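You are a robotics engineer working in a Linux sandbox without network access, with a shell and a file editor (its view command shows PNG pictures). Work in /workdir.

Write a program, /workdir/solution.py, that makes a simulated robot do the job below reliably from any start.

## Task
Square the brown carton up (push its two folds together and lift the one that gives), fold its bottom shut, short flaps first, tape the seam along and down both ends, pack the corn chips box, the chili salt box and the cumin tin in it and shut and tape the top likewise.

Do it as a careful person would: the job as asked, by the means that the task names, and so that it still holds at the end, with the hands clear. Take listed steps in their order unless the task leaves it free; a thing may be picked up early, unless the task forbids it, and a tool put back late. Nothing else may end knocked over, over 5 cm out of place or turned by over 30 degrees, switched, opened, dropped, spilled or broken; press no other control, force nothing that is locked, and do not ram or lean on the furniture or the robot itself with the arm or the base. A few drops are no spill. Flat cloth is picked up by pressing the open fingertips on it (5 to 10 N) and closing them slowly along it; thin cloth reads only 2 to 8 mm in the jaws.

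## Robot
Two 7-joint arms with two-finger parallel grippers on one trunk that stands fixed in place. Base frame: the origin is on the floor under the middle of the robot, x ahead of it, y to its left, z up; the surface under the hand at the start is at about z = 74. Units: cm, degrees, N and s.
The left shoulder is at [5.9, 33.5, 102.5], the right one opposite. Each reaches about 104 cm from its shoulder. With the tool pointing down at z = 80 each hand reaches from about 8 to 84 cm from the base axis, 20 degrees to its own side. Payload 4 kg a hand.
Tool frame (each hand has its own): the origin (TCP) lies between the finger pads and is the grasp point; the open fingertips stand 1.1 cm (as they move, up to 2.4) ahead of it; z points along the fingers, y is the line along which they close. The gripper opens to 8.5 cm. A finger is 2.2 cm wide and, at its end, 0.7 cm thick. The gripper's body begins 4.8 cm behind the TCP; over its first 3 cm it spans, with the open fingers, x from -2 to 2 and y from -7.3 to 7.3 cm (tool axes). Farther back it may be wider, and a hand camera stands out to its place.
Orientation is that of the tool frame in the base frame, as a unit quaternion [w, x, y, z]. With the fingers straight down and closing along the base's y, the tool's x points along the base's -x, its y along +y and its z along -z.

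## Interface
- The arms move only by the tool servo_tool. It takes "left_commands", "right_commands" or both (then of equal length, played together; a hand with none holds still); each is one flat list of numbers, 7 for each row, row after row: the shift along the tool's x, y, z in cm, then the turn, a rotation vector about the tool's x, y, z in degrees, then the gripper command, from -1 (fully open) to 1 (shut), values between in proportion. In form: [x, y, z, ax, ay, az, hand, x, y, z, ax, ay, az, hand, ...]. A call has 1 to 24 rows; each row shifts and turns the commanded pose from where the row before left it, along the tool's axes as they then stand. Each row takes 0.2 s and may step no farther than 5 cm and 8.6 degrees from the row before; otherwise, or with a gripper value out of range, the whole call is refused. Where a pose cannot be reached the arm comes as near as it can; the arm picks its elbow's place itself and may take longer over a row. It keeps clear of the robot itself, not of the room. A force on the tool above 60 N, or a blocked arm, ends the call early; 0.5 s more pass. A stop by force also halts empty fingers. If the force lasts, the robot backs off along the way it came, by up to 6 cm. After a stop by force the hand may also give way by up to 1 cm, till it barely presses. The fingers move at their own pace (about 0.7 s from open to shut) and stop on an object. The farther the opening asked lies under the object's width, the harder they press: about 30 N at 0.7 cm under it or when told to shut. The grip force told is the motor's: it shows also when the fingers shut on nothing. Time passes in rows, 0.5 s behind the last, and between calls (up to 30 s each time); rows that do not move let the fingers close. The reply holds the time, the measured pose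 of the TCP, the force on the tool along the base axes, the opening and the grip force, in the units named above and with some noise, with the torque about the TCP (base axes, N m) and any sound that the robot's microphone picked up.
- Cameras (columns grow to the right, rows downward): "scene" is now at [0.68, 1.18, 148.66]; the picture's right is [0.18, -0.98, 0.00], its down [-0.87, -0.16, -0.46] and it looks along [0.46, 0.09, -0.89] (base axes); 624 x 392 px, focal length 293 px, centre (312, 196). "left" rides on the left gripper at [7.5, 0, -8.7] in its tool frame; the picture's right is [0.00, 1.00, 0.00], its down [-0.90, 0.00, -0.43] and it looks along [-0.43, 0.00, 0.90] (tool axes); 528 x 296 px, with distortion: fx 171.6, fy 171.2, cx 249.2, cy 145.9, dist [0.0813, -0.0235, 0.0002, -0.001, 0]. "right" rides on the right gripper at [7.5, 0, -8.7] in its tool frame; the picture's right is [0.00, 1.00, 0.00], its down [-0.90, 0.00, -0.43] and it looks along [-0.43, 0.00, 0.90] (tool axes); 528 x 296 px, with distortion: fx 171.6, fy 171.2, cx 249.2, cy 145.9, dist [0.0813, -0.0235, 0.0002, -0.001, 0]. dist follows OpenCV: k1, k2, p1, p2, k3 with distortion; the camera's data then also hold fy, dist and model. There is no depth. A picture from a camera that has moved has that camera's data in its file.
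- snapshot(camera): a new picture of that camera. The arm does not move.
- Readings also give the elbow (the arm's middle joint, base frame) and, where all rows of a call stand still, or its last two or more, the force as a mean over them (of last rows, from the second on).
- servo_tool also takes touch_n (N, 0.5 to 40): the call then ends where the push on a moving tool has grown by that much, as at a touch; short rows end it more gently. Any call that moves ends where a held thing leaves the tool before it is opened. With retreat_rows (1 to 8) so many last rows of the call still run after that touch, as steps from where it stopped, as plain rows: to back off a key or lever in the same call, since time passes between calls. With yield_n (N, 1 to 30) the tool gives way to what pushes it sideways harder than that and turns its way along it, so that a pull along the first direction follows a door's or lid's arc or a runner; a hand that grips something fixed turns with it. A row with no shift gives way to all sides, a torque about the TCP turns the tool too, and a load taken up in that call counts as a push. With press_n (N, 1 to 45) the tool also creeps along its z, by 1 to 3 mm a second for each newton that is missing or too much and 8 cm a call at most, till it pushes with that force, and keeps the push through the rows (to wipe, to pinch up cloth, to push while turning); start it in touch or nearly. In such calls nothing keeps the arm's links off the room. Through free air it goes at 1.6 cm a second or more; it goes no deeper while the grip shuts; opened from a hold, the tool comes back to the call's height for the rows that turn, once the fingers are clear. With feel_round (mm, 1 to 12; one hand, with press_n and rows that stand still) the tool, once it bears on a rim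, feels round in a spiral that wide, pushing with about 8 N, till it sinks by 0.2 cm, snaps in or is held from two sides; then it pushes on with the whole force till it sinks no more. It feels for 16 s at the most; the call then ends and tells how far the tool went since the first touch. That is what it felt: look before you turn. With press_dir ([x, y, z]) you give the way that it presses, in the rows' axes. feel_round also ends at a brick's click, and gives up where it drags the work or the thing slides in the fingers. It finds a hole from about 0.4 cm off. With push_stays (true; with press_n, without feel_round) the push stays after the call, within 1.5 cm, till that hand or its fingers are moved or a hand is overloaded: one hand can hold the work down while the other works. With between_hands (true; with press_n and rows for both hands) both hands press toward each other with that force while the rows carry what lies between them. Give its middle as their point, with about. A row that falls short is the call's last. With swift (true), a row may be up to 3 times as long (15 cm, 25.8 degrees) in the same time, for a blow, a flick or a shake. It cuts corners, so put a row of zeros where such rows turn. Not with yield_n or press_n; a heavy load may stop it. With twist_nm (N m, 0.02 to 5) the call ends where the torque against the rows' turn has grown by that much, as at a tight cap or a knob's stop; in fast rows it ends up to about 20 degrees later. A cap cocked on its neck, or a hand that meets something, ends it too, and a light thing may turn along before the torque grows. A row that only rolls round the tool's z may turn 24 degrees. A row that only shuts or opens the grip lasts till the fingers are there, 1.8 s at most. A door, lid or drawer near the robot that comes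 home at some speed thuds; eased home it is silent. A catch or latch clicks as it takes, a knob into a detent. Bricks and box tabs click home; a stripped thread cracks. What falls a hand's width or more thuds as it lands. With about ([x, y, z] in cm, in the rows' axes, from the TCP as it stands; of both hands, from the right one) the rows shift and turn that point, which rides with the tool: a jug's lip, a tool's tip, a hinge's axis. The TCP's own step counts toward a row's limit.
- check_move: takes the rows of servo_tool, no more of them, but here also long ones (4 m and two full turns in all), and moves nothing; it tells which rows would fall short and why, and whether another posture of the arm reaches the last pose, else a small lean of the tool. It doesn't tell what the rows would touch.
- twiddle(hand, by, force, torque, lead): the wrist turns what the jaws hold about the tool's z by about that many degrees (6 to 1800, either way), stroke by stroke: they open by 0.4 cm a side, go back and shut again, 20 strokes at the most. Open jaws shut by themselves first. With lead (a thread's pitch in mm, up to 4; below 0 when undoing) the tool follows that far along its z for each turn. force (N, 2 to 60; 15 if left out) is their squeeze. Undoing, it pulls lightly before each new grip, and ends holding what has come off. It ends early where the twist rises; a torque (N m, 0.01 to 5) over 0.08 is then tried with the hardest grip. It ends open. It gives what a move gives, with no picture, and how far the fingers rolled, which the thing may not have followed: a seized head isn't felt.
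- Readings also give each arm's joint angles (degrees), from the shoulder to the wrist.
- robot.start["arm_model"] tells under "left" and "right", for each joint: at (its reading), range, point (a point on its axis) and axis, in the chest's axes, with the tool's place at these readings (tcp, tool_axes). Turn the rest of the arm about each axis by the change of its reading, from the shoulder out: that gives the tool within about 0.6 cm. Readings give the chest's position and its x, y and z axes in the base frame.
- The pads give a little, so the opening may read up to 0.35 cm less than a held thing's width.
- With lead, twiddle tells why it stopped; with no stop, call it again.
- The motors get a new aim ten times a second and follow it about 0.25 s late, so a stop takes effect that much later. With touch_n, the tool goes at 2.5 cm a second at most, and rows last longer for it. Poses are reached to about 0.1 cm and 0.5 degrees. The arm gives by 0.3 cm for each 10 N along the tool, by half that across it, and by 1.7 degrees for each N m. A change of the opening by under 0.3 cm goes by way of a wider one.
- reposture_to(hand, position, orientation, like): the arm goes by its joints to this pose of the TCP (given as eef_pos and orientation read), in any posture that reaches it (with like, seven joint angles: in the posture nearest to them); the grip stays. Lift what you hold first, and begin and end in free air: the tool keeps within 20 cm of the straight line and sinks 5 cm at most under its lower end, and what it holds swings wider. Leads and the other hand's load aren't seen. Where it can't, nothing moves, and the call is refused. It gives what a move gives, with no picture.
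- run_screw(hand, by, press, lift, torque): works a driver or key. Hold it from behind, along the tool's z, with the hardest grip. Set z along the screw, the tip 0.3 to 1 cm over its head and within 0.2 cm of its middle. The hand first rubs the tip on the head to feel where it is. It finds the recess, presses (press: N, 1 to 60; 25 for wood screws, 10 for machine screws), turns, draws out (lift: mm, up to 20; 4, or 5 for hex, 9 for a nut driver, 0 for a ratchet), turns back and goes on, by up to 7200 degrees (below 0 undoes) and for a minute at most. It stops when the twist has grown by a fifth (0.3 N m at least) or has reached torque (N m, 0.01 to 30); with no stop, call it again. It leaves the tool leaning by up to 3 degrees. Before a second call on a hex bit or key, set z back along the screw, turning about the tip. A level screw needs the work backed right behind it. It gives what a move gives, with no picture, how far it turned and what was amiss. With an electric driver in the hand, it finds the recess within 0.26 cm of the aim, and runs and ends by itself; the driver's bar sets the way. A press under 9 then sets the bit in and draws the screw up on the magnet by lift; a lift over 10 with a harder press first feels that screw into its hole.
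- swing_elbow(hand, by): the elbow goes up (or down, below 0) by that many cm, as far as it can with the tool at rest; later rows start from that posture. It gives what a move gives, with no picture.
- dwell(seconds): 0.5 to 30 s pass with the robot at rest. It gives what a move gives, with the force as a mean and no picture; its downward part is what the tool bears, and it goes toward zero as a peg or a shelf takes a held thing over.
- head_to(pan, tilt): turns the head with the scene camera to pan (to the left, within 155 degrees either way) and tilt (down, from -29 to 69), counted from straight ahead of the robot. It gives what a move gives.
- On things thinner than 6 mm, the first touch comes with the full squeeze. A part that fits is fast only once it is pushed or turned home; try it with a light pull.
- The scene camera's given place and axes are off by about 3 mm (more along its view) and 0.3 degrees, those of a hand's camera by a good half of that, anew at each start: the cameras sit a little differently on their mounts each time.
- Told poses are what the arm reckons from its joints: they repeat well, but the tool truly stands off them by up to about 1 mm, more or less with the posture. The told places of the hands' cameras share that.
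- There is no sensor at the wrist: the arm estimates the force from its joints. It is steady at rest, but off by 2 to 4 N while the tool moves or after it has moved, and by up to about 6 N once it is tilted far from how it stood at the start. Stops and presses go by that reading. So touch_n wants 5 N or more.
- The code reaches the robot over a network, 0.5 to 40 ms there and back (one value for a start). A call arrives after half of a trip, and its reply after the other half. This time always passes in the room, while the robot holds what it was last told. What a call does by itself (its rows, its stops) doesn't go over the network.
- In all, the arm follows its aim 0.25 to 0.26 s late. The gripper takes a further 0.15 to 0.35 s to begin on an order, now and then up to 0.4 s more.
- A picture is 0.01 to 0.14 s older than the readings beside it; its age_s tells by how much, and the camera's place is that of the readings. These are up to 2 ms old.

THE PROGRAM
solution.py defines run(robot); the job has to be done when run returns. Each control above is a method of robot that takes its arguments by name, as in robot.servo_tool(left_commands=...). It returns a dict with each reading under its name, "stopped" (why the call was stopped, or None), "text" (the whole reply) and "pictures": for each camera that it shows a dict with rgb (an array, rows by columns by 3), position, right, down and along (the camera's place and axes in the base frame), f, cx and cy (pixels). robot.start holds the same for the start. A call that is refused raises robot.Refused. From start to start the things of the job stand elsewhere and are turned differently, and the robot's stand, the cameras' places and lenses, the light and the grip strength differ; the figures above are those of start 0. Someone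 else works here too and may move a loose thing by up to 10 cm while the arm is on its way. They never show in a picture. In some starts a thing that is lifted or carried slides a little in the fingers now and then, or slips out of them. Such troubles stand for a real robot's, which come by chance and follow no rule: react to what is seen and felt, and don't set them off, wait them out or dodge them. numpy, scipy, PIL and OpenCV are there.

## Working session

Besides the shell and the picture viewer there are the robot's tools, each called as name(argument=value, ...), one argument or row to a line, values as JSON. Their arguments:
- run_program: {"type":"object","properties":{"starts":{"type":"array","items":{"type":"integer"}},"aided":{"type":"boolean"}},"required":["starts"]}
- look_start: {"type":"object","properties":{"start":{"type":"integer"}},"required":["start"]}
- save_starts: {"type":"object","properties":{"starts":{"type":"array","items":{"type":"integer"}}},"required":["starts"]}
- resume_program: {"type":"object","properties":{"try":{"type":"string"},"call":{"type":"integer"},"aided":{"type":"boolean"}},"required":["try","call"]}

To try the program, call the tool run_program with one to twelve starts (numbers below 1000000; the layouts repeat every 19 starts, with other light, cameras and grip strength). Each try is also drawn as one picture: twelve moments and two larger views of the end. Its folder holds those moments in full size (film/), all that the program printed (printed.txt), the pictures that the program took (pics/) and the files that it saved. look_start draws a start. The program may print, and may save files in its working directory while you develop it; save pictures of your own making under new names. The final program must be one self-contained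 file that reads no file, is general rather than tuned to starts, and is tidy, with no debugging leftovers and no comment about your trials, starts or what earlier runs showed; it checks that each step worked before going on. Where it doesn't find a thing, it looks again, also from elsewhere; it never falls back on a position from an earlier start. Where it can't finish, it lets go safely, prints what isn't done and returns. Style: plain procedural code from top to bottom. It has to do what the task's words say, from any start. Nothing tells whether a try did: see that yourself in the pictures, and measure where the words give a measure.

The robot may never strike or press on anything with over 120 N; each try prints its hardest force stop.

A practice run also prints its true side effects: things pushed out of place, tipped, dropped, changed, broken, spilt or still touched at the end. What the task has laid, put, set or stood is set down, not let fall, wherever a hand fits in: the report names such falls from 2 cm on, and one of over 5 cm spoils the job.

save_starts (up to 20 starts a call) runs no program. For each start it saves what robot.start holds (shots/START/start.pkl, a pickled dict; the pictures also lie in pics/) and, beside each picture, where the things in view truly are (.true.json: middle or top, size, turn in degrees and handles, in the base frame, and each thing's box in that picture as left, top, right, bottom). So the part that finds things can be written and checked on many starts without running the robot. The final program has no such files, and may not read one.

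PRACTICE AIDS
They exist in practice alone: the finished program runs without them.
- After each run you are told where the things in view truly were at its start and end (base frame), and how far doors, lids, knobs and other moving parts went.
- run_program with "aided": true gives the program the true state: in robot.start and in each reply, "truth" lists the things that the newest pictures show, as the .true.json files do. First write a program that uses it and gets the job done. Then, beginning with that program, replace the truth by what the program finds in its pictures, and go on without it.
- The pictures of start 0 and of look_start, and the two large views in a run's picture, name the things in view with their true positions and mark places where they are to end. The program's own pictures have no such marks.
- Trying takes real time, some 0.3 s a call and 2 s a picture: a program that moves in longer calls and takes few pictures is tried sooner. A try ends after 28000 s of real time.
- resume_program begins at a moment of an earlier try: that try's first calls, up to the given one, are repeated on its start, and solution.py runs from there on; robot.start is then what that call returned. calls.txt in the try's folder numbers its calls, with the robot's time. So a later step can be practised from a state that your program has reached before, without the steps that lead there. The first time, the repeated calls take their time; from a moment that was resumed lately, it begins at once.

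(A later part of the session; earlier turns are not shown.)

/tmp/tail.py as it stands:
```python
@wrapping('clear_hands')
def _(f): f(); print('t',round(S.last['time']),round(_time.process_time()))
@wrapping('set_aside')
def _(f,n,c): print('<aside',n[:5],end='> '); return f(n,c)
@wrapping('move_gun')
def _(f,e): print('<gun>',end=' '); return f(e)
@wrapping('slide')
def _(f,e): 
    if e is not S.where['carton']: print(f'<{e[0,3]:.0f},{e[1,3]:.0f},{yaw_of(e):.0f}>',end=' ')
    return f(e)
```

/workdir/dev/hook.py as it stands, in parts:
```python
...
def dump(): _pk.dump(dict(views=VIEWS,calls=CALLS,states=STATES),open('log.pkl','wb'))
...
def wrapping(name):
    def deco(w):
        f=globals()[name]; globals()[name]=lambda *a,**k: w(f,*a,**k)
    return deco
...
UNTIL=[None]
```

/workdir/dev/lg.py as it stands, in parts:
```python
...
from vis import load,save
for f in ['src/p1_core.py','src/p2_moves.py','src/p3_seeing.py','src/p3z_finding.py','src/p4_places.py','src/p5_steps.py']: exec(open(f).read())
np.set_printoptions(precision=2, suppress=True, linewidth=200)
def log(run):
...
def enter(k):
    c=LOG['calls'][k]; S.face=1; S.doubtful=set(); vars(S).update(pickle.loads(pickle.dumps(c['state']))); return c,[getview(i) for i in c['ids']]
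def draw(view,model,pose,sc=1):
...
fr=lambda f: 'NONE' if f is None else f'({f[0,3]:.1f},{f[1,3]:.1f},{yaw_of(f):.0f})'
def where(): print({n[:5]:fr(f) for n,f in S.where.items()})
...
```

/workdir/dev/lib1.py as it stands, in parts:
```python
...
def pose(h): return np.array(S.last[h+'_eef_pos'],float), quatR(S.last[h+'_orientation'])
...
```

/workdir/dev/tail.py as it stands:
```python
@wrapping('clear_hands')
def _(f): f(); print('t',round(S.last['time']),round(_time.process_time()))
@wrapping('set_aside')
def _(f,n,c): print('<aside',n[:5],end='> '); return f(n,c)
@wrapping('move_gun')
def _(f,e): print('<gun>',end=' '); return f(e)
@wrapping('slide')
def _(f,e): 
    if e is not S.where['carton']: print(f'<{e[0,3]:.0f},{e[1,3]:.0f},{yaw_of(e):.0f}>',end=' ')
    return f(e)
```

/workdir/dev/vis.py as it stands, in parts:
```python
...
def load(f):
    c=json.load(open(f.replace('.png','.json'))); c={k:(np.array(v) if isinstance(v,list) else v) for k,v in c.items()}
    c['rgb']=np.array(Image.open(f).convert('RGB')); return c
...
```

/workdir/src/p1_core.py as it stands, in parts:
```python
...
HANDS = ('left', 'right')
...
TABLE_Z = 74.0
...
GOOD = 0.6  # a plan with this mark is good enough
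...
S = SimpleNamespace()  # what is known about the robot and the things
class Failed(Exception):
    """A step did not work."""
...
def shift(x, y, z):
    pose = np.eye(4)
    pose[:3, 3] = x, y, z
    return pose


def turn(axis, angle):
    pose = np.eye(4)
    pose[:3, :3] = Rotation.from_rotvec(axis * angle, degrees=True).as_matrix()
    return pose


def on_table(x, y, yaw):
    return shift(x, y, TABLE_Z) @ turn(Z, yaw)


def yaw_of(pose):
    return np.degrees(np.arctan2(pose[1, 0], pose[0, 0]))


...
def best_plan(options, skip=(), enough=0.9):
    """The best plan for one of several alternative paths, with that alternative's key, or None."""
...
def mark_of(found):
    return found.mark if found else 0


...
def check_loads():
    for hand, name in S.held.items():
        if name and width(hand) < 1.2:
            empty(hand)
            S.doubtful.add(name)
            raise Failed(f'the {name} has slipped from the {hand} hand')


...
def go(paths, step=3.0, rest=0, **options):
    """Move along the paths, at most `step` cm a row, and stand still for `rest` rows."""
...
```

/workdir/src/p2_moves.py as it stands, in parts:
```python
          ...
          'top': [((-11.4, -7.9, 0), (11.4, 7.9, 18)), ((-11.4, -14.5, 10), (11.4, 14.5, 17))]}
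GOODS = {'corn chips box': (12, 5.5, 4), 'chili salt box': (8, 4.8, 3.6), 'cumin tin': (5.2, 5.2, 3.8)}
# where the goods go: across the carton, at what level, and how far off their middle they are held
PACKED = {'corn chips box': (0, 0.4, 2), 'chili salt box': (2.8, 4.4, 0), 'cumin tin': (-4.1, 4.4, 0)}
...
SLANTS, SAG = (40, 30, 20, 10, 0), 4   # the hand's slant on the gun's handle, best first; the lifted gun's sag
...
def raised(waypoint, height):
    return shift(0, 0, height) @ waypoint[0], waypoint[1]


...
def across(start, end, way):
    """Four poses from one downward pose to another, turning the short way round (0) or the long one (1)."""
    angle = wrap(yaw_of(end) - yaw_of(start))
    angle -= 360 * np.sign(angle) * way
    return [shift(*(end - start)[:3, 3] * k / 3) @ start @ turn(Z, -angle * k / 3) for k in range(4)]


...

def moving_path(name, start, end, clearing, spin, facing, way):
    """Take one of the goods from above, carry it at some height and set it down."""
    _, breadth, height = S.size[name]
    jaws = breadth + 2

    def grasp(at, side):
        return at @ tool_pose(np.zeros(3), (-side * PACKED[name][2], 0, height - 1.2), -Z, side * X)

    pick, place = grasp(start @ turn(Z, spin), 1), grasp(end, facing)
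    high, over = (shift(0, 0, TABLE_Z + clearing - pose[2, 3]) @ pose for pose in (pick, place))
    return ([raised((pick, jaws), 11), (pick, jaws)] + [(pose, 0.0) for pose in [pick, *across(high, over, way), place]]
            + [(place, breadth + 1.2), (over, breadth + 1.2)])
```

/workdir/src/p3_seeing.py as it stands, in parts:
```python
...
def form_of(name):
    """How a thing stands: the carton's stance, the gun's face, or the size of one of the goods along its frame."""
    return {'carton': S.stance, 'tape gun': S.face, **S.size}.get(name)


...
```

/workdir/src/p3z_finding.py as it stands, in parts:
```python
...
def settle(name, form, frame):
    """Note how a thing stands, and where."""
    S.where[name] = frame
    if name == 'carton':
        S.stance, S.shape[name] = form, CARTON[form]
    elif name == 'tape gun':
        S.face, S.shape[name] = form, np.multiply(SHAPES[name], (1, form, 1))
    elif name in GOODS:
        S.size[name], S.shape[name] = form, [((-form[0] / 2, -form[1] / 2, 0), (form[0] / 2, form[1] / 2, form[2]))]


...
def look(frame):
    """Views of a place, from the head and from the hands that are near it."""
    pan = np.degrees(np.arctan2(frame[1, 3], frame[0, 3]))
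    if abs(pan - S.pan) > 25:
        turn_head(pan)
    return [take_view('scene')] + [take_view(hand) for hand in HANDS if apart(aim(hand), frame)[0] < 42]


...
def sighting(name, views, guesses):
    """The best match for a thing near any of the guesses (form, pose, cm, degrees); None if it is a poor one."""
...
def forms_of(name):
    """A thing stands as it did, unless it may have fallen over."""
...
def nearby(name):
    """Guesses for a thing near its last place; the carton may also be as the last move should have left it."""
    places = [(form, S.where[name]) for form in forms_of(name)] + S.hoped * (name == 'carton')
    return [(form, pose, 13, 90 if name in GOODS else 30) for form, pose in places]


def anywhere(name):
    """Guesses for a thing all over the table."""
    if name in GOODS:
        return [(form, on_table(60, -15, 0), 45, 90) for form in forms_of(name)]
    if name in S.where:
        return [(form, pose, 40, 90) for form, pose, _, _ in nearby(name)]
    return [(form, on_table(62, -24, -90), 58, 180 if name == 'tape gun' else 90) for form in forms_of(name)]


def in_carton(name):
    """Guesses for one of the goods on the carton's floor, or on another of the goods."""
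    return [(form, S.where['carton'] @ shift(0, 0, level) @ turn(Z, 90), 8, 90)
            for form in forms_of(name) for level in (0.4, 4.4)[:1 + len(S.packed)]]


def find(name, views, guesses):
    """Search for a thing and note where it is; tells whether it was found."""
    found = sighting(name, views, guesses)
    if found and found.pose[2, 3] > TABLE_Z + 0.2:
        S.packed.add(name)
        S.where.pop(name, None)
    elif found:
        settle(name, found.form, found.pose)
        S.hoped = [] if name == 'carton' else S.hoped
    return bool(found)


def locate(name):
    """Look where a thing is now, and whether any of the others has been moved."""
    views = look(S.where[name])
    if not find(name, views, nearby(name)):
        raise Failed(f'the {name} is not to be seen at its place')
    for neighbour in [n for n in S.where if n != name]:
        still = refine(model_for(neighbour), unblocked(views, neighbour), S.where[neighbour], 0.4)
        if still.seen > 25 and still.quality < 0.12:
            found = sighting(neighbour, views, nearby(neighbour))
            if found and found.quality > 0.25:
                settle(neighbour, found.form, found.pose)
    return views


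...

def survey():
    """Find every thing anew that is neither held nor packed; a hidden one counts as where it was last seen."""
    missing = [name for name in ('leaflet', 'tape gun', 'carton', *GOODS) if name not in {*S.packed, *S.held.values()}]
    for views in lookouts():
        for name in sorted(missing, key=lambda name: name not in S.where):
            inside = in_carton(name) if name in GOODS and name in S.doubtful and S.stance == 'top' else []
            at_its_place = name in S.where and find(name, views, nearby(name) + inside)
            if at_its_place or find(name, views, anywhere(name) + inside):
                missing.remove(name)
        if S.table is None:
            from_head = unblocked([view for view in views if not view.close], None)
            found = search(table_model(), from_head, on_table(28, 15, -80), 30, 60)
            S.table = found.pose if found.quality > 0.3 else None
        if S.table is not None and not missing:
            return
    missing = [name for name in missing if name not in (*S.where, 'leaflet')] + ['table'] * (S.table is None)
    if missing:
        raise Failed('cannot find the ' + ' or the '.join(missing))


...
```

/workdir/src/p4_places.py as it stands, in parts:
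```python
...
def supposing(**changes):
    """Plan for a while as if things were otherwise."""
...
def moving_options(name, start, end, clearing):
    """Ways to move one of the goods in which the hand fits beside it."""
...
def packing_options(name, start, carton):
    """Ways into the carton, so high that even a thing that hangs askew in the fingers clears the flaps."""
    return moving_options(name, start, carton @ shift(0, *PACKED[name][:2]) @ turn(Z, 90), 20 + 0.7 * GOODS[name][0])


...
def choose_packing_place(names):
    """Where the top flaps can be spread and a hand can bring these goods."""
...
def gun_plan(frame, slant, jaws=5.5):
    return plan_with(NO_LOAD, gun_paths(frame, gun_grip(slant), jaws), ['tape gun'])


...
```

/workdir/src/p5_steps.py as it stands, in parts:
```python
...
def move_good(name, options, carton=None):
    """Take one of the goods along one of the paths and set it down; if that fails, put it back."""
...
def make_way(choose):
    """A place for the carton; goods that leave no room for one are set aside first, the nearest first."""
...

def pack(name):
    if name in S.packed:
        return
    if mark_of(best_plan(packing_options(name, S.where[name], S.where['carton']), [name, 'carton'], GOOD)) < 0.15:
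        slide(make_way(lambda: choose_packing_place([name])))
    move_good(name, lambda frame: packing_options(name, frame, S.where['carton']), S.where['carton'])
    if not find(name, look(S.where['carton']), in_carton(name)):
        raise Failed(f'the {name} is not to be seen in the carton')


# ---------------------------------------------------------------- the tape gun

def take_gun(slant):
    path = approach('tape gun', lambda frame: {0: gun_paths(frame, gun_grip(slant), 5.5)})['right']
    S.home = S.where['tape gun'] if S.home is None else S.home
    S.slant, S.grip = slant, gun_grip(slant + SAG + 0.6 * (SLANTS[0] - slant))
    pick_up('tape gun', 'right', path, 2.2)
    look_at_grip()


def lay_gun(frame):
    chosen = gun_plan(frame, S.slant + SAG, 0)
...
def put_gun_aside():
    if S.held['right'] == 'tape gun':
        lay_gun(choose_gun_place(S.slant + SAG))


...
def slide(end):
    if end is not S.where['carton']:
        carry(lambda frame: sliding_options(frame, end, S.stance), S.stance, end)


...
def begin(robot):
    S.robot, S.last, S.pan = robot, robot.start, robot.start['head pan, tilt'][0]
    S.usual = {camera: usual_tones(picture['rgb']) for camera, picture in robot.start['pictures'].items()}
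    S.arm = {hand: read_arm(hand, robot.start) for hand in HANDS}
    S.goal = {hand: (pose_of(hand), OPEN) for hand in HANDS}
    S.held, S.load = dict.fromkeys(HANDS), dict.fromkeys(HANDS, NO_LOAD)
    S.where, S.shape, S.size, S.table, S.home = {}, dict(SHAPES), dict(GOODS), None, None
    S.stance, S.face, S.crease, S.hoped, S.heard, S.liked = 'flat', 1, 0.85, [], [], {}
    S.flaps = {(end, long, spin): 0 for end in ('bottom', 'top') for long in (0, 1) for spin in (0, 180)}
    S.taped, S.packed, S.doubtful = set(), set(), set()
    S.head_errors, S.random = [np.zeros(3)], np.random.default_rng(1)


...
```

```bash
cd /workdir; for r in 062_start25 067_start52 071_start54 079_start77 079_start88 081_start108 081_start117; do echo "== $r"; grep -a -B2 -A4 "box has slipped\|tin has slipped" runs/$r/printed.txt | cut -c1-220; done; echo; grep -a -n -B6 -A8 "gun has slipped" runs/088_start5/printed.txt | cut -c1-220 | head -60; grep -a -B6 -A3 "DROP corn" runs/088_start11/printed.txt | cut -c1-200
```

```text
== 062_start25
ptcsb#545    STOP #556 servo_tool stopped in row 14 (left hand): the held thing left the tool; the commanded pose is now the measured one
   FAIL #557 check_loads < play < go < pick_up < move_good < pack
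pack the chili salt box: the chili salt box has slipped from the left hand
   see chili salt box c60 #565  q0.34 s444 err [-0.   0.1] -3
ptct#595 ftstf#623 [92] [92] ftltf#668 [48] [52] ttt#704 [stuck -11.0 nudge 0.0] pttgb#815 cth#834 head [0.1 0.2 0. ] [0.3 0.3 0. ] 74 t 1594 163
The carton is packed and taped shut.
== 067_start52
   THUD #535
   FAIL #536 check_loads < play < go < move_good < pack
pack the cumin tin: the cumin tin has slipped from the left hand
ftstf#569 <40,-15,-130> [92] [92] ftltf#623    see carton c50 #662 top q0.23 s484 err [-0.  -0.2] 0
[52] [56] ttt#662 [stuck -10.8 nudge 0.0] pttgb#776 cth#795 t 1499 109
The carton is packed and taped shut.
== 071_start54
ptcsb#534    STOP #544 servo_tool stopped in row 9 (right hand): the held thing left the tool; the commanded pose is now the measured one
   FAIL #545 check_loads < play < go < pick_up < move_good < pack
pack the chili salt box: the chili salt box has slipped from the right hand
ptct#590 ftstf#621 <40,-15,-130> [92] [92] ftltf#681 [56] [48] ttt#718 [stuck -10.2 nudge 0.0] pttgb#835 cth#855 t 1631 142
The carton is packed and taped shut.
== 079_start77
   THUD #500
   FAIL #501 check_loads < play < go < pick_up < move_good < pack
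pack the corn chips box: the corn chips box has slipped from the left hand
   see corn chips box c38 #510  q0.23 s502 err [-0.1  0.1] -1
<38,-24,-120>    see carton c44 #552 top q0.22 s351 err [0.1 0.3] -1
ptcsb#570 ptct#612 ftstf#647 <40,-15,-130> [92] [92] ftltf#705 [56] [56] ttt#743 [stuck -10.5 nudge 0.0] pttgb#858 cth#877 t 1697 137
The carton is packed and taped shut.
== 079_start88
   THUD #487
   FAIL #488 check_loads < play < go < move_good < pack
pack the corn chips box: the corn chips box has slipped from the left hand
<38,-18,-130>    see carton c48 #530 top q0.23 s276 err [0.1 0.2] -0
ptcsb#548 ptct#584 ftstf#616 <40,-15,-130> [92] [92] ftltf#668 [52] [56] ttt#708 [stuck -10.8 nudge 0.0] pttgb#822 cth#842 t 1594 137
The carton is packed and taped shut.
== 081_start108
pack the chili salt box: the chili salt box has slipped from the left hand
The carton is packed and taped shut.
== 081_start117
pack the corn chips box: the corn chips box has slipped from the left hand
The carton is packed and taped shut.

46-pack the cumin tin: the cumin tin has slipped from the left hand
47-   true [('corn ', [35.0, -21.2, 76.4], 150.0, 180), ('chili', [38.2, -23.2, 80.2], 150.0, 0), ('cumin', [57.5, -3.2, 75.9], 2.0, 0)] 
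48-   seen {'cumin': (3.8, array([57., -3.]))} ['corn ', 'chili']
49-ftstf#734 <40,-15,-130> [92] [92] ftltf#779 [52] [52] ttt#812    STOP #830 reposture_to stopped (right hand): the held thing left the tool; the commanded pose is now the measured one
50-   THUD #830
51-   FAIL #831 check_loads < reposture < travel < take_up < approach < tape
52:tape the top: the tape gun has slipped from the right hand
53-   see tape gun c100 #847 NONE 
54-   see tape gun c101 #851 NONE 
55-   see tape gun c102 #856 NONE 
56-   see tape gun c103 #861 NONE 
57-   see tape gun c104 #868 NONE 
58-   see tape gun c105 #882 NONE 
59-   true [('corn ', [39.4, -14.7, 76.3], 142.0, 180), ('chili', [42.2, -17.1, 80.1], 142.0, 0), ('cumin', [37.1, -12.8, 80.2], -37.0, 0)] 
60-   seen {} ['cumin', 'corn ', 'chili']
ftt#0    see cumin tin c5 #10  q0.54 s367 err [0.8 0.2] 0
stcu#10 <gun> ttbu#121 <42,-18,-96>    see carton c17 #172 bottom q0.24 s436 
ftsbf#172 <40,-15,-130> [96] [96] ftlbf#227 [56] [72] ttb#260 [stuck -10.8 nudge 0.0] tttu#374 <42,-18,-96> stf#473 <38,-15,-120> [-56] [-60] ptccb#529    THUD #549

DROP corn  #550 at [ 36.6 -14.3  28.4] in carton frame [-0. -2.]    FAIL #551 check_loads < play < go < go < move_good < pack
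pack the corn chips box: the corn chips box has slipped from the left hand
   true [('corn ', [37.3, -14.7, 76.4], 147.0, 0)] 
   seen {'chili': (3.6, array([56., 14.])), 'cumin': (3.8, array([56., 23.]))} ['corn ']
```

View /workdir/runs/088_start5/film.png

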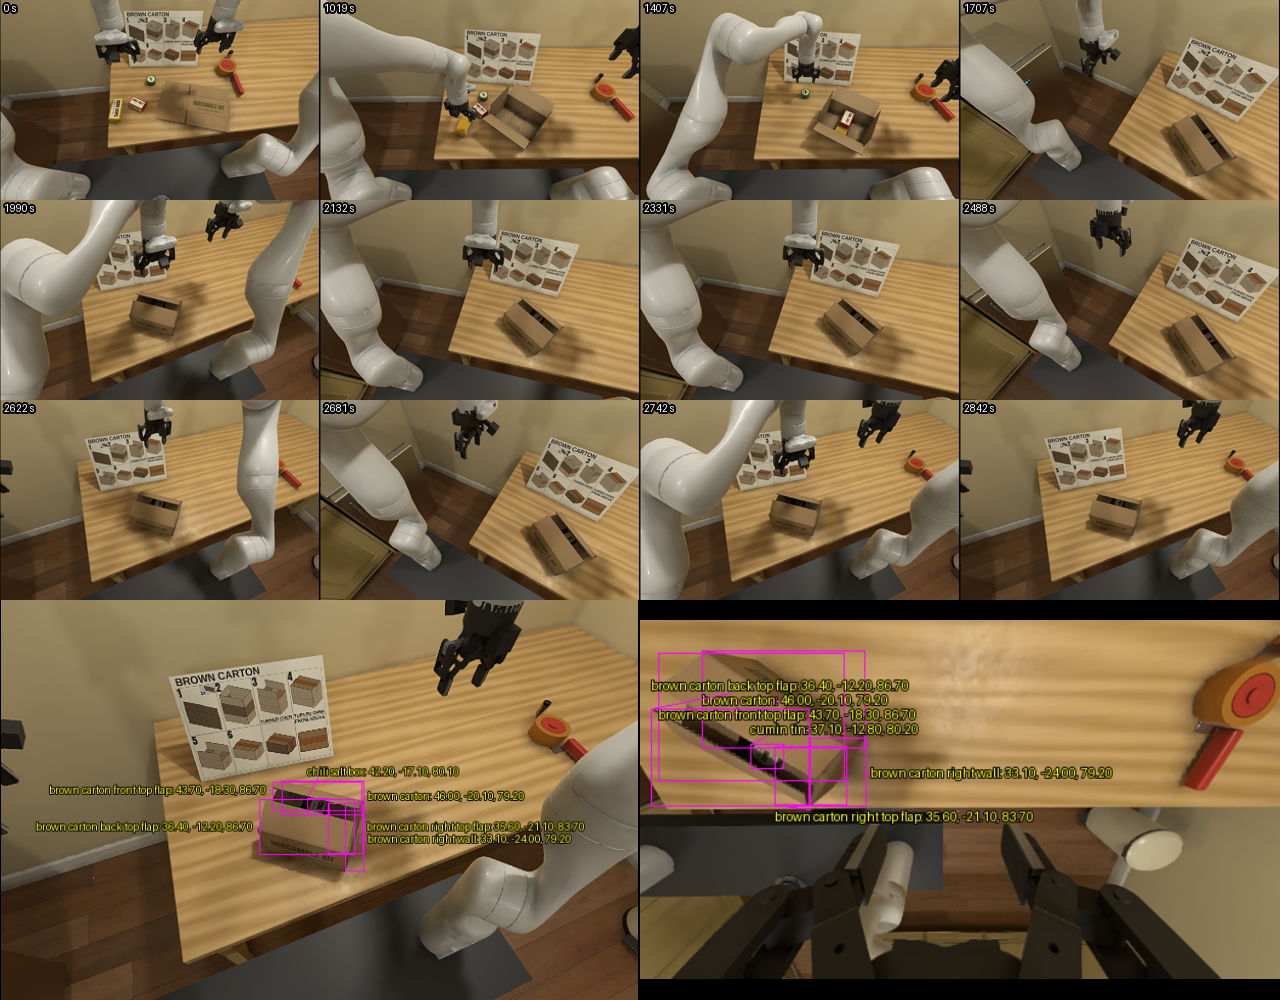

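```bash
cd /workdir && cat > /tmp/a.py <<'E'
exec(open('dev/lg.py').read())
for run,n in (('067_start52',536),('079_start88',488),('079_start77',501)):
    log(run)
    for k,c in enumerate(LOG['calls']):
        if n<c['n']<n+36 and c['name'] in GOODS:
            r=c['r']; print(run,k,c['n'],c['name'],r and (r.form,fr(r.pose),round(r.pose[2,3]-74,1)))
    st=LOG['states'][-n]; print(' hands',{h:np.round(st['goal'][h][0][:3,3]) for h in HANDS},fr(st['where']['carton']))
log('088_start5')
st=LOG['states'][-831]; print({h:np.round(st['goal'][h][0][:3,3]) for h in HANDS})
c,V=enter(101)
for cen in ((56,-80),(56,-5)):
    t=time.time(); r=sighting('tape gun',V,[(f,on_table(*cen,0),44,180) for f in (1,-1)]); print(r and (r.form,fr(r.pose),r.quality,r.seen),time.time()-t)
    if r: R=r
settle('tape gun',R.form,R.pose); print([mark_of(gun_plan(R.pose,s)) for s in SLANTS])
E
python3 /tmp/a.py; sed -n '524,540p' runs/067_start52/calls.txt; sed -n '818,833p' runs/088_start5/calls.txt
```

```text
067_start52 41 545 cumin tin ((5.2, 5.2, 3.8), '(52.1,7.9,0)', np.float64(0.0))
067_start52 42 549 cumin tin ((5.2, 5.2, 3.8), '(51.8,7.9,0)', np.float64(0.0))
067_start52 44 569 cumin tin ((5.2, 5.2, 3.8), '(34.4,-15.4,-30)', np.float64(4.4))
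 hands {'left': array([51.,  2., 98.]), 'right': array([ 40., -46., 114.])} (37.7,-17.6,-120)
079_start88 42 496 corn chips box ((12, 5.5, 4), '(34.3,8.7,57)', np.float64(0.0))
079_start88 43 496 chili salt box ((8, 4.8, 3.6), '(46.5,16.3,-68)', np.float64(0.0))
079_start88 44 496 cumin tin ((5.2, 5.2, 3.8), '(57.2,14.1,0)', np.float64(0.0))
079_start88 47 522 corn chips box ((12, 5.5, 4), '(34.6,8.4,55)', np.float64(0.0))
 hands {'left': array([ 34.,   3., 102.]), 'right': array([ 36., -50., 106.])} (38.1,-14.9,-129)
079_start77 38 510 corn chips box ((12, 5.5, 4), '(40.7,0.9,51)', np.float64(0.0))
079_start77 39 510 chili salt box ((8, 4.8, 3.6), '(61.1,1.6,54)', np.float64(0.0))
079_start77 40 510 cumin tin ((5.2, 5.2, 3.8), '(48.2,-0.9,0)', np.float64(0.0))
 hands {'left': array([ 44.,   8., 100.]), 'right': array([ 40., -46., 114.])} (38.5,-18.5,-123)
{'left': array([ 37., -20.,  95.]), 'right': array([  33., -101.,   99.])}
(1, '(43.2,-102.6,-7)', np.float64(0.6392499151237755), np.float64(271.5)) 25.33857250213623
None 32.27111339569092
[np.float64(1.0), np.float64(0.6428482123253048), 0, 0, 0]
524 986.6 s snapshot
525 989.0 s reposture_to
526 991.6 s reposture_to
527 994.4 s servo_tool
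528 995.9 s head_to
529 995.9 s snapshot
530 996.1 s snapshot
531 1002.0 s servo_tool
532 1002.7 s servo_tool
533 1005.0 s servo_tool
534 1010.1 s servo_tool
535 1012.9 s servo_tool
536 1014.4 s dwell
537 1018.1 s servo_tool
538 1019.8 s reposture_to
539 1021.6 s reposture_to
540 1021.6 s snapshot
818 1621.5 s reposture_to
819 1623.4 s servo_tool
820 1623.4 s snapshot
821 1623.6 s snapshot
822 1628.8 s servo_tool
823 1631.4 s servo_tool
824 1635.1 s servo_tool
825 1635.1 s snapshot
826 1637.4 s reposture_to
827 1639.7 s reposture_to
828 1641.2 s servo_tool
829 1643.2 s reposture_to
830 1645.3 s reposture_to
831 1646.8 s dwell
832 1650.4 s servo_tool
833 1654.0 s servo_tool
```

```bash
cd /workdir && rm -rf src_088 && cp -r src src_088 && python3 - <<'E'
def sub(path, pairs):
    s=open(path).read()
    for a,b in pairs:
        assert s.count(a)==1,(path,a,s.count(a))
        s=s.replace(a,b)
    open(path,'w').write(s)
sub('src/p1_core.py',[("            S.doubtful.add(name)\n","            S.doubtful.add(name)\n            S.slipped.add(name)\n")])
sub('src/p2_moves.py',[
("GOODS = {'corn chips box'","""OPEN_CARTON = [((-11.4 * k, 7.5 * k, 0), (11.4 * k, 7.9 * k, 10.4)) for k in (-1, 1)] + [
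    ((11 * k, -7.9, 0), (11.4 * k, 7.9, 17.6)) for k in (-1, 1)]
GOODS = {'corn chips box'"""),
("def moving_path(",'''def inside(frame):
    """Whether one of the goods with this frame lies in the carton, not on the table."""
    return frame[2, 3] > TABLE_Z + 0.2


def moving_path('''),
("""    return ([raised((pick, jaws), 11), (pick, jaws)] + [(pose, 0.0) for pose in [pick, *across(high, over, way), place]]
""","""    above = (high, jaws) if inside(start) else raised((pick, jaws), 11)
    return ([above, (pick, jaws)] + [(pose, 0.0) for pose in [pick, *across(high, over, way), place]]
""")])
sub('src/p3z_finding.py',[
("""    return [(form, on_table(62, -24, -90), 58, 180 if name == 'tape gun' else 90) for form in forms_of(name)]
""","""    if name == 'tape gun':
        return [(form, on_table(56, y, 0), 44, 180) for form in forms_of(name) for y in (-5, -80)]
    return [(form_of(name), on_table(62, -24, -90), 58, 90)]
"""),
("""    if found and found.pose[2, 3] > TABLE_Z + 0.2:
        S.packed.add(name)
        S.where.pop(name, None)
    elif found:
""","""    if found:
"""),
("def locate(name):",'''def note_packed():
    """Goods that are seen in the carton go with it from now on."""
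    for name in GOODS:
        if name in S.where and inside(S.where[name]):
            S.packed[name] = np.linalg.inv(S.where['carton']) @ S.where.pop(name)


def locate(name):'''),
("""            inside = in_carton(name) if name in GOODS and name in S.doubtful and S.stance == 'top' else []
            at_its_place = name in S.where and find(name, views, nearby(name) + inside)
            if at_its_place or find(name, views, anywhere(name) + inside):
""","""            within = in_carton(name) if name in GOODS and name in S.doubtful and S.stance == 'top' else []
            at_its_place = name in S.where and find(name, views, nearby(name) + within)
            if at_its_place or find(name, views, anywhere(name) + within):
""")])
sub('src/p4_places.py',[
("""    return moving_options(name, start, carton @ shift(0, *PACKED[name][:2]) @ turn(Z, 90), 20 + 0.7 * GOODS[name][0])
""","""    end = carton @ shift(0, *PACKED[name][:2]) @ turn(Z, 90)
    contents = {good: carton @ frame for good, frame in S.packed.items()}
    seen_from_within = {'where': {**S.where, **contents}, 'shape': {**S.shape, 'carton': OPEN_CARTON}}
    with supposing(**seen_from_within if inside(start) else {}):
        return moving_options(name, start, end, 20 + 0.7 * GOODS[name][0])
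""")])
s=open('src/p5_steps.py').read()
old=s[s.index("def pack(name):"):s.index("# ---------------------------------------------------------------- the tape gun")]
sub('src/p5_steps.py',[(old,'''def pack(name):
    """Set one of the goods down in the carton; if it has slipped in, it is taken again where a hand fits."""
    def options(frame):
        return packing_options(name, frame, S.where['carton'])

    if name in S.packed:
        frame = S.where['carton'] @ S.packed.pop(name)
        S.where[name] = frame
        if name not in S.slipped or not best_plan(options(frame), [name, 'carton'], GOOD):
            note_packed()
            return
    elif mark_of(best_plan(options(S.where[name]), [name, 'carton'], GOOD)) < 0.15:
        slide(make_way(lambda: choose_packing_place([name])))
    S.slipped.discard(name)
    move_good(name, options, S.where['carton'])
    if not find(name, look(S.where['carton']), in_carton(name)):
        raise Failed(f'the {name} is not to be seen in the carton')
    note_packed()


'''),
("    S.taped, S.packed, S.doubtful = set(), set(), set()\n","    S.taped, S.doubtful, S.slipped, S.packed = set(), set(), set(), {}\n"),
("    survey()\n    put_gun_aside()\n","    survey()\n    note_packed()\n    put_gun_aside()\n")])
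E
cat > /tmp/a.py <<'E'
exec(open('dev/lg.py').read())
for run,n in (('088_start11',551),('088_start11',573),('088_start11',596),('088_start12',595),('088_start12',642),('088_start8',607),('088_start9',596)):
    log(run); S.P={}
    for k,c in enumerate(LOG['calls']):
        r=c['r']
        if c['name'] in GOODS and r and inside(r.pose) and c['n']<n+12: S.P[c['name']]=(np.linalg.inv(c['state']['where']['carton'])@r.pose,r.form); last=(k,c['name'])
    P=S.P; c=LOG['calls'][last[0]]; vars(S).update(pickle.loads(pickle.dumps(c['state']))); name=last[1]
    for g,(p,f) in P.items(): settle(g,f,S.where['carton']@p)
    S.packed={}; note_packed(); p=S.packed.pop(name); S.where[name]=S.where['carton']@p
    o=packing_options(name,S.where[name],S.where['carton']); b=best_plan(o,[name,'carton'],GOOD)
    print(run,n,name,S.size[name],fr(p),round(p[2,3],1),len(o),b and (b.key,round(b.mark,2)))
E
python3 /tmp/a.py
```

```text
088_start11 551 corn chips box (12, 5.5, 4) (0.2,-0.6,86) 0.4 16 (('left', 0, 1, 0), np.float64(1.0))
088_start11 573 chili salt box (8, 3.6, 4.8) (-6.1,2.6,90) 0.4 0 None
088_start11 596 cumin tin (5.2, 5.2, 3.8) (-1.1,-4.4,90) 4.4 16 (('left', 0, 1, 0), np.float64(1.0))
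088_start12 595 chili salt box (8, 4.8, 3.6) (-0.1,2.3,84) 4.4 16 (('left', 0, 1, 0), np.float64(1.0))
088_start12 642 cumin tin (5.2, 3.8, 5.2) (-0.8,-3.0,-171) 0.4 0 None
088_start8 607 cumin tin (5.2, 5.2, 3.8) (-0.1,-4.0,90) 4.4 16 (('left', 0, 1, 0), np.float64(1.0))
088_start9 596 chili salt box (8, 4.8, 3.6) (-0.0,2.5,91) 4.4 16 (('right', 0, 1, 0), np.float64(1.0))
```

```bash
cd /workdir && sed -i 's/S.face=1; S.doubtful=set();/S.face=1; S.doubtful=set(); S.slipped=set();/g' dev/lg.py && cat > /tmp/a.py <<'E'
exec(open('dev/lg.py').read())
for run in sys.argv[1:]:
    log(run); k=[k for k,c in enumerate(LOG['calls']) if c['name']=='tape gun'][0]
    c,V=enter(k); t=time.time(); r=sighting('tape gun',V,anywhere('tape gun'))
    print(run,fr(c['true']),fr(c['r'].pose),r and (fr(r.pose),round(r.quality,2)),round(time.time()-t))
E
OMP_NUM_THREADS=1 python3 /tmp/a.py 088_start5 088_start7 088_start8 086_start28 > /tmp/o1.txt 2>&1 &
OMP_NUM_THREADS=1 python3 /tmp/a.py 088_start9 088_start11 088_start12 086_start52; wait; cat /tmp/o1.txt
python3 - <<'E'
import pickle
L=pickle.load(open('runs/088_start11/log.pkl','rb')); st=dict(L['states'][-551]); st['what']='pack the corn chips box'; st['packed']={}; st['slipped']={'corn chips box'}
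L['states'][551]=st; pickle.dump(L,open('runs/088_start11/log.pkl','wb')); print(st['held'],st['doubtful'],list(st['where']))
E
cat dev/tail.py - <<'E' | dev/mk.sh 088_start11 551
LEFT={'chili salt box','cumin tin'}; UNTIL[0]=-1
@wrapping('set_down')
def _(f,hand,pose,jaws,*a):
    name=S.held[hand]
    if name in LEFT:
        LEFT.remove(name); p=raised((pose,0),9 if 'chili' in name else 7)[0]; go({hand:[(p,0)]},0.8); S.held[hand]=None
        go({hand:[(p,jaws)]},rest=6); S.held[hand]=name; print(f'\nDROP {name} #{S.robot.n}'); go({hand:[(p,0)]},rest=6); raise Failed('dropped but still held')
    return f(hand,pose,jaws,*a)
@wrapping('note_packed')
def _(f):
    f(); print('   packed',{n[:5]:(np.round(p[:3,3],1),round(yaw_of(p))) for n,p in S.packed.items()},S.slipped)
@wrapping('job')
def _(f): return [('find the things',start_over)]+f()
E
```

```text
088_start9 (51.9,-46.2,-13) (51.6,-46.4,-12) ('(51.6,-46.4,-12)', np.float64(0.46)) 13
088_start11 (45.1,-44.4,8) (45.3,-44.2,8) ('(45.3,-44.1,8)', np.float64(0.48)) 13
088_start12 (51.0,-48.2,0) (50.6,-48.0,0) ('(50.6,-48.0,0)', np.float64(0.48)) 13
086_start52 (46.0,-53.5,18) (45.8,-52.8,18) ('(45.8,-52.8,18)', np.float64(0.44)) 14
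088_start5 (55.2,-48.6,-1) (55.2,-48.6,-1) ('(55.2,-48.6,-1)', np.float64(0.55)) 13
088_start7 (50.6,-44.8,7) (50.4,-45.0,6) ('(50.5,-45.0,6)', np.float64(0.41)) 13
088_start8 (58.7,-51.3,3) (58.4,-51.2,4) ('(58.5,-51.3,4)', np.float64(0.54)) 14
086_start28 (51.9,-46.2,-13) (51.8,-46.0,-9) ('(51.7,-46.1,-13)', np.float64(0.46)) 14
{'left': None, 'right': None} {'corn chips box'} ['leaflet', 'carton', 'chili salt box', 'cumin tin', 'tape gun']
```

resume_program(
  try="088_start11",
  call=551,
  aided=false,
)

```text
start 11: the program ran to its end; ended at 1664 s after 288 calls; force stops 0; side effects: kit chips was dropped, not set down; kit salt was dropped, not set down; kit cumin was dropped, not set down; corn chips box was let fall 25 cm into its place; chili salt box was let fall 9 cm into its place; cumin tin was let fall 5 cm into its place; picture: runs/089_start11/film.png
truly, at the start (base frame, cm): brown carton middle [36.0, -11.1, 74.2], turned -64.0 degrees; corn chips box middle [37.9, 11.5, 76.0], turned -123.0 degrees; brown carton inside top [32.0, -13.1, 81.8], turned -64.0 degrees; chili salt box middle [56.2, 13.9, 75.8], turned -120.0 degrees; cumin tin middle [55.8, 22.9, 75.9], turned -86.0 degrees; brown carton back top flap middle [50.6, -20.6, 75.1], turned to 0.0 degrees (shut 90.0, open 0.0); brown carton back wall middle [42.6, -24.6, 75.1], turned to 178.0 degrees (shut 90.0, open 0.0); brown carton front top flap middle [43.9, -7.2, 74.2], turned to 0.0 degrees (shut 90.0, open 0.0); carton leaflet middle [76.5, -17.3, 87.3], turned -90.0 degrees; brown carton left top flap middle [42.0, -4.2, 74.8], turned to 0.0 degrees (shut 90.0, open 0.0); brown carton back bottom flap middle [34.7, -28.5, 75.1], turned to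 0.0 degrees (shut 90.0, open 0.0); brown carton left wall middle [34.4, -8.0, 74.8], turned to 2.0 degrees (shut 90.0, open 0.0); red tape gun middle [45.1, -44.4, 76.9], turned 8.0 degrees; brown carton front bottom flap middle [28.0, -15.1, 74.2], turned to 0.0 degrees (shut 90.0, open 0.0); brown carton left bottom flap middle [26.8, -11.7, 74.8], turned to 0.0 degrees (shut 90.0, open 0.0)
truly, at the end (base frame, cm): brown carton middle [44.9, -18.9, 79.2], turned -119.0 degrees; chili salt box middle [40.5, -16.5, 80.1], turned 151.0 degrees; cumin tin middle [34.7, -13.3, 80.2], turned -104.0 degrees; red tape gun middle [45.6, -44.5, 76.9], turned 9.0 degrees; brown carton right top flap middle [34.6, -21.5, 83.8], turned to 91.9 degrees (shut 90.0, open 0.0); brown carton right wall middle [32.7, -24.8, 79.2], turned to 90.1 degrees (shut 90.0, open 0.0); brown carton front top flap middle [42.3, -17.4, 86.7], turned to 50.5 degrees (shut 90.0, open 0.0); brown carton back top flap middle [34.0, -12.8, 86.7], turned to 50.8 degrees (shut 90.0, open 0.0)
truly, parts that move: brown carton back top flap turns from 90 (shut) to 0 (open) degrees: 0 at the start, -97.2 to 90.4 on the way, 50.8 at the end; brown carton back wall turns from 90 (shut) to 0 (open) degrees: 178 at the start, 46.6 to 178 on the way, 89.9 at the end; brown carton front top flap turns from 90 (shut) to 0 (open) degrees: 0 at the start, -97.8 to 90.4 on the way, 50.5 at the end; brown carton left top flap turns from 90 (shut) to 0 (open) degrees: 0 at the start, 0 to 151.6 on the way, 92 at the end; brown carton back bottom flap turns from 90 (shut) to 0 (open) degrees: 0 at the start, 0 to 90.5 on the way, 90 at the end; brown carton left wall turns from 90 (shut) to 0 (open) degrees: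 2 at the start, 2 to 133.4 on the way, 90.1 at the end; brown carton front bottom flap turns from 90 (shut) to 0 (open) degrees: 0 at the start, 0 to 90.6 on the way, 90 at the end; brown carton left bottom flap turns from 90 (shut) to 0 (open) degrees: 0 at the start, 0 to 149.4 on the way, 89.7 at the end
ftt#551    packed {'corn ': (array([ 0.2, -0.7,  0.4]), 85)} {'corn chips box'}
ptccb#560    packed {'corn ': (array([0.1, 0.1, 0.4]), 91)} set()
ptcsb#591    THUD #609

DROP chili salt box #609
   FAIL #610 check_loads < play < go < move_good < pack
pack the chili salt box: the chili salt box has slipped from the left hand
   packed {'corn ': (array([0.1, 0.1, 0.4]), 91), 'chili': (array([0.1, 3.4, 4.4]), 91)} {'chili salt box'}
   packed {'corn ': (array([0.1, 0.1, 0.4]), 91), 'chili': (array([0.1, 2.9, 4.4]), 88)} set()
ptct#653 
DROP cumin tin #670
   FAIL #671 check_loads < play < go < move_good < pack
pack the cumin tin: the cumin tin has slipped from the left hand
   packed {'corn ': (array([0.1, 0.1, 0.4]), 91), 'chili': (array([0.1, 2.9, 4.4]), 88), 'cumin': (array([ 0.1, -4.4,  4.4]), 90)} {'cumin tin'}
   packed {'corn ': (array([0.1, 0.1, 0.4]), 91), 'chili': (array([0.1, 2.9, 4.4]), 88), 'cumin': (array([ 0.1, -4.1,  4.4]), 90)} set()
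ftstf#710 [92] [92] ftltf#741 [48] [72] pttgb#778 <gun>    grip #790 [ 0.5 -0.5 -1.4] [-0.3  6.6 -1.3]
   FAIL #791 check_loads < reposture < travel < take_up < lay_gun < move_gun < return_gun
put the tape gun back: the tape gun has slipped from the right hand
   packed {'corn ': (array([0.1, 0.1, 0.4]), 91), 'chili': (array([0.1, 2.9, 4.4]), 88), 'cumin': (array([ 0.1, -4.1,  4.4]), 90)} {'tape gun'}
<gun> cth#837 t 1664 80
The carton is packed and taped shut.
```

```bash
cd /workdir && cat src/p1_core.py src/p2_moves.py src/p3*.py src/p4_places.py src/p5_steps.py > /tmp/clean.py && awk 'length>120{print FILENAME": "FNR": "length}' src/*.py; python3 -m pyflakes /tmp/clean.py; python3 - <<'E'
import ast,re
s=open('/tmp/clean.py').read(); t=ast.parse(s)
names=[n.name for n in t.body if isinstance(n,(ast.FunctionDef,ast.ClassDef))]
for n in t.body:
    if isinstance(n,ast.Assign):
        names+=[x.id for tg in n.targets for x in ast.walk(tg) if isinstance(x,ast.Name)]
print('unused',[n for n in names if len(re.findall(r'\b'+n+r'\b',s))<2], 'dups',[n for n in set(names) if names.count(n)>1])
top=set(names)
for f in t.body:
    if isinstance(f,ast.FunctionDef):
        loc={x.id for x in ast.walk(f) if isinstance(x,ast.Name) and isinstance(x.ctx,ast.Store)}|{a.arg for x in ast.walk(f) if isinstance(x,ast.arguments) for a in x.args}
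        called={x.func.id for x in ast.walk(f) if isinstance(x,ast.Call) and isinstance(x.func,ast.Name)}
        if loc&top: print(f.name,'shadows',loc&top,'CALLS' if loc&top&called else '')
E
sed -n 1,200p dev/mock.py | head -80
```

```text
unused ['run'] dups []
play shadows {'line'} 
folds_squeezed shadows {'slide'} 
corner_hooked shadows {'slide'} 
at_end_wall shadows {'roll'} 
carry_paths shadows {'roll'} 
taping_paths shadows {'lid'} 
joined shadows {'part'} 
gun_model shadows {'roll', 'part'} 
feature_maps shadows {'level', 'across'} 
in_carton shadows {'level'} 
rolling_options shadows {'roll'} 
sliding_options shadows {'roll'} 
choose_rolling_place shadows {'roll'} 
turn_up shadows {'roll'} 
heard shadows {'line'} 
# kinematic smoke test: python3 dev/mock.py layouts...
import sys,pickle,json,glob,time,os
exec(open(os.environ.get('SOL','solution.py')).read())
src=open('dev/off.py').read(); exec(src[src.index('def things'):src.index('def fake')]); exec(src[src.index('CORNERS={'):src.index('def restore')])
os.chdir('/workdir')
def dump(): pass
class Mock:
    class Refused(Exception): pass
    def __init__(s,st): s.start=st; s.q={h:np.array(st[h+'_joint angles']) for h in HANDS}; s.cmd=None; s.w=dict.fromkeys(HANDS,8.5); s.t=0
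    def reply(s,text=''):
        o=dict(stopped=None,text=text,time=s.t)
        for h in HANDS:
            p=s.cmd[h]; x,y,z,w=Rotation.from_matrix(p[:3,:3]).as_quat()
            o.update({h+'_eef_pos':p[:3,3],h+'_orientation':[w,x,y,z],h+'_joint angles':s.q[h],h+'_force':[0,0,0],h+'_grip_width':s.w[h] or SIZE[0]})
        return o
    def init(s):
        if s.cmd is None: s.cmd={h:pose_of(h) for h in HANDS}
    def ik(s,h,p,q):
        q=q[None]
        for _ in range(4): q,e=step_toward(h,q,p)
        s.q[h]=q[0]; return e[0]<.5 and joint_margin(h,q)[0]>-1
    def servo_tool(s,touch_n=None,**a):
        s.init(); bad=False
        for h in HANDS:
            R=np.reshape(a[h+'_commands'],(-1,7)); assert len(R)<=24
            for r in R:
                assert np.linalg.norm(r[:3])<=5 and np.linalg.norm(r[3:6])<=8.6
                s.cmd[h]=s.cmd[h]@shift(*r[:3])@turn(r[3:6],1); s.w[h]=(1-r[6])*OPEN/2
                if np.abs(r[:6]).max()>1e-6 and not s.ik(h,s.cmd[h],s.q[h]): bad=h
        s.t+=.2*len(R)+.5
        if bad: print('   REACH',bad,s.q[bad],' < '.join(x.name for x in _tb.extract_stack()[::-1][3:9] if x.name not in('<lambda>','_')))
        return s.reply()
    def reposture_to(s,hand,position,orientation,like):
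        s.init(); p=shift(*position); p[:3,:3]=Rotation.from_quat([*orientation[1:],orientation[0]]).as_matrix(); s.cmd[hand]=p; s.ik(hand,p,np.array(like)); s.t+=2; return s.reply()
    def dwell(s,seconds): s.init(); s.t+=seconds; return s.reply()
    def head_to(s,pan,tilt): s.init(); return s.reply()
SIZE=[2.2]
@wrapping('pick_up')
def _(f,name,hand,path,size): SIZE[0]=size; f(name,hand,path,size)
def take_view(c): return SimpleNamespace(close=c in HANDS)
def unblocked(v,n): return v
def refine(*a): return SimpleNamespace(seen=0,quality=1)
def search(*a): return SimpleNamespace(pose=WORLD['table'],quality=1)
def sighting(name,views,guesses):
    g=guesses[-1] if name=='carton' else guesses[0]
    return SimpleNamespace(form=g[0],pose=WORLD.pop(name) if name in WORLD else g[1],quality=1)
def flap_angle(v,f): return S.flaps[f]
def look_at_grip(): S.load['right']=gun_balls(S.grip)
def pushes(z): return [10,10]
def match(*a): return [[1]]
def heard(s): return True
def feel(hand,at,depths,wanted,direction):
    d=depths[np.argmin(np.abs(np.array(depths)-(-11.2 if depths[0]<-10 else -.5 if depths[0]==-1.8 else 1 if wanted==19 else 0)))]; go({hand:[at(d)]},.5); return d
def roller():
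    r=(np.linalg.inv(lid())@pose_of('right')@np.linalg.inv(S.grip))[[0,2],3]
    if r[1]>-3 and -11<r[0]<11.9: r[1]=max(r[1],1.0)
    elif r[0]>11: r=np.array([12.3,r[1]-.01])
    else: r[0]=-12.2
    return r
def layout(s):
    th=things(s)
    if s==1: th['carton leaflet']=dict(centre=[93,-13],yaw=-82)
    if s==18: th['carton leaflet']=dict(centre=[86,-26],yaw=-79)
    if s==10: th['red tape gun']=dict(centre=[89.2,-30.7],yaw=34)
    W={n:on_table(*th[t]['centre'][:2],th[t]['yaw']) for n,t in {**NAMES,'carton':'brown carton'}.items()}; W['table']=on_table(*CORNERS[s],-44 if s==10 else -90); return W
def world(s):
    WORLD=layout(s%19)
    if s>=19:
        g=np.random.default_rng(s)
        for n in ('carton','tape gun',*GOODS):
            for _ in range(50):
                vars(S).update(where={k:v for k,v in WORLD.items() if k!='table'},table=WORLD['table'],shape=dict(SHAPES),size={}); [settle(k,'flat' if k=='carton' else GOODS[k],WORLD[k]) for k in ('carton',*GOODS)]
                f=shift(*g.uniform(-5,5,2),0)@WORLD[n]@turn(Z,g.uniform(-10,10)); P=np.vstack([patch(*b,1) for b in S.shape[n]])
                if spare(f,P,n)>1 and inside_table(f,P)>-1: WORLD[n]=f; break
    return WORLD
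fr=lambda f: 'NONE' if f is None else f'({f[0,3]:.1f},{f[1,3]:.1f},{yaw_of(f):.0f})'
def setup(s):
    W=world(s); begin(Mock(pickle.load(open(f'shots/{s%19}/start.pkl','rb')))); S.table=W.pop('table')
    for k,v in W.items(): settle(k,'flat' if k=='carton' else GOODS.get(k),v)
    print(s,{n[:5]:fr(f) for n,f in S.where.items()},fr(S.table))
python3.13: No module named pyflakes
```

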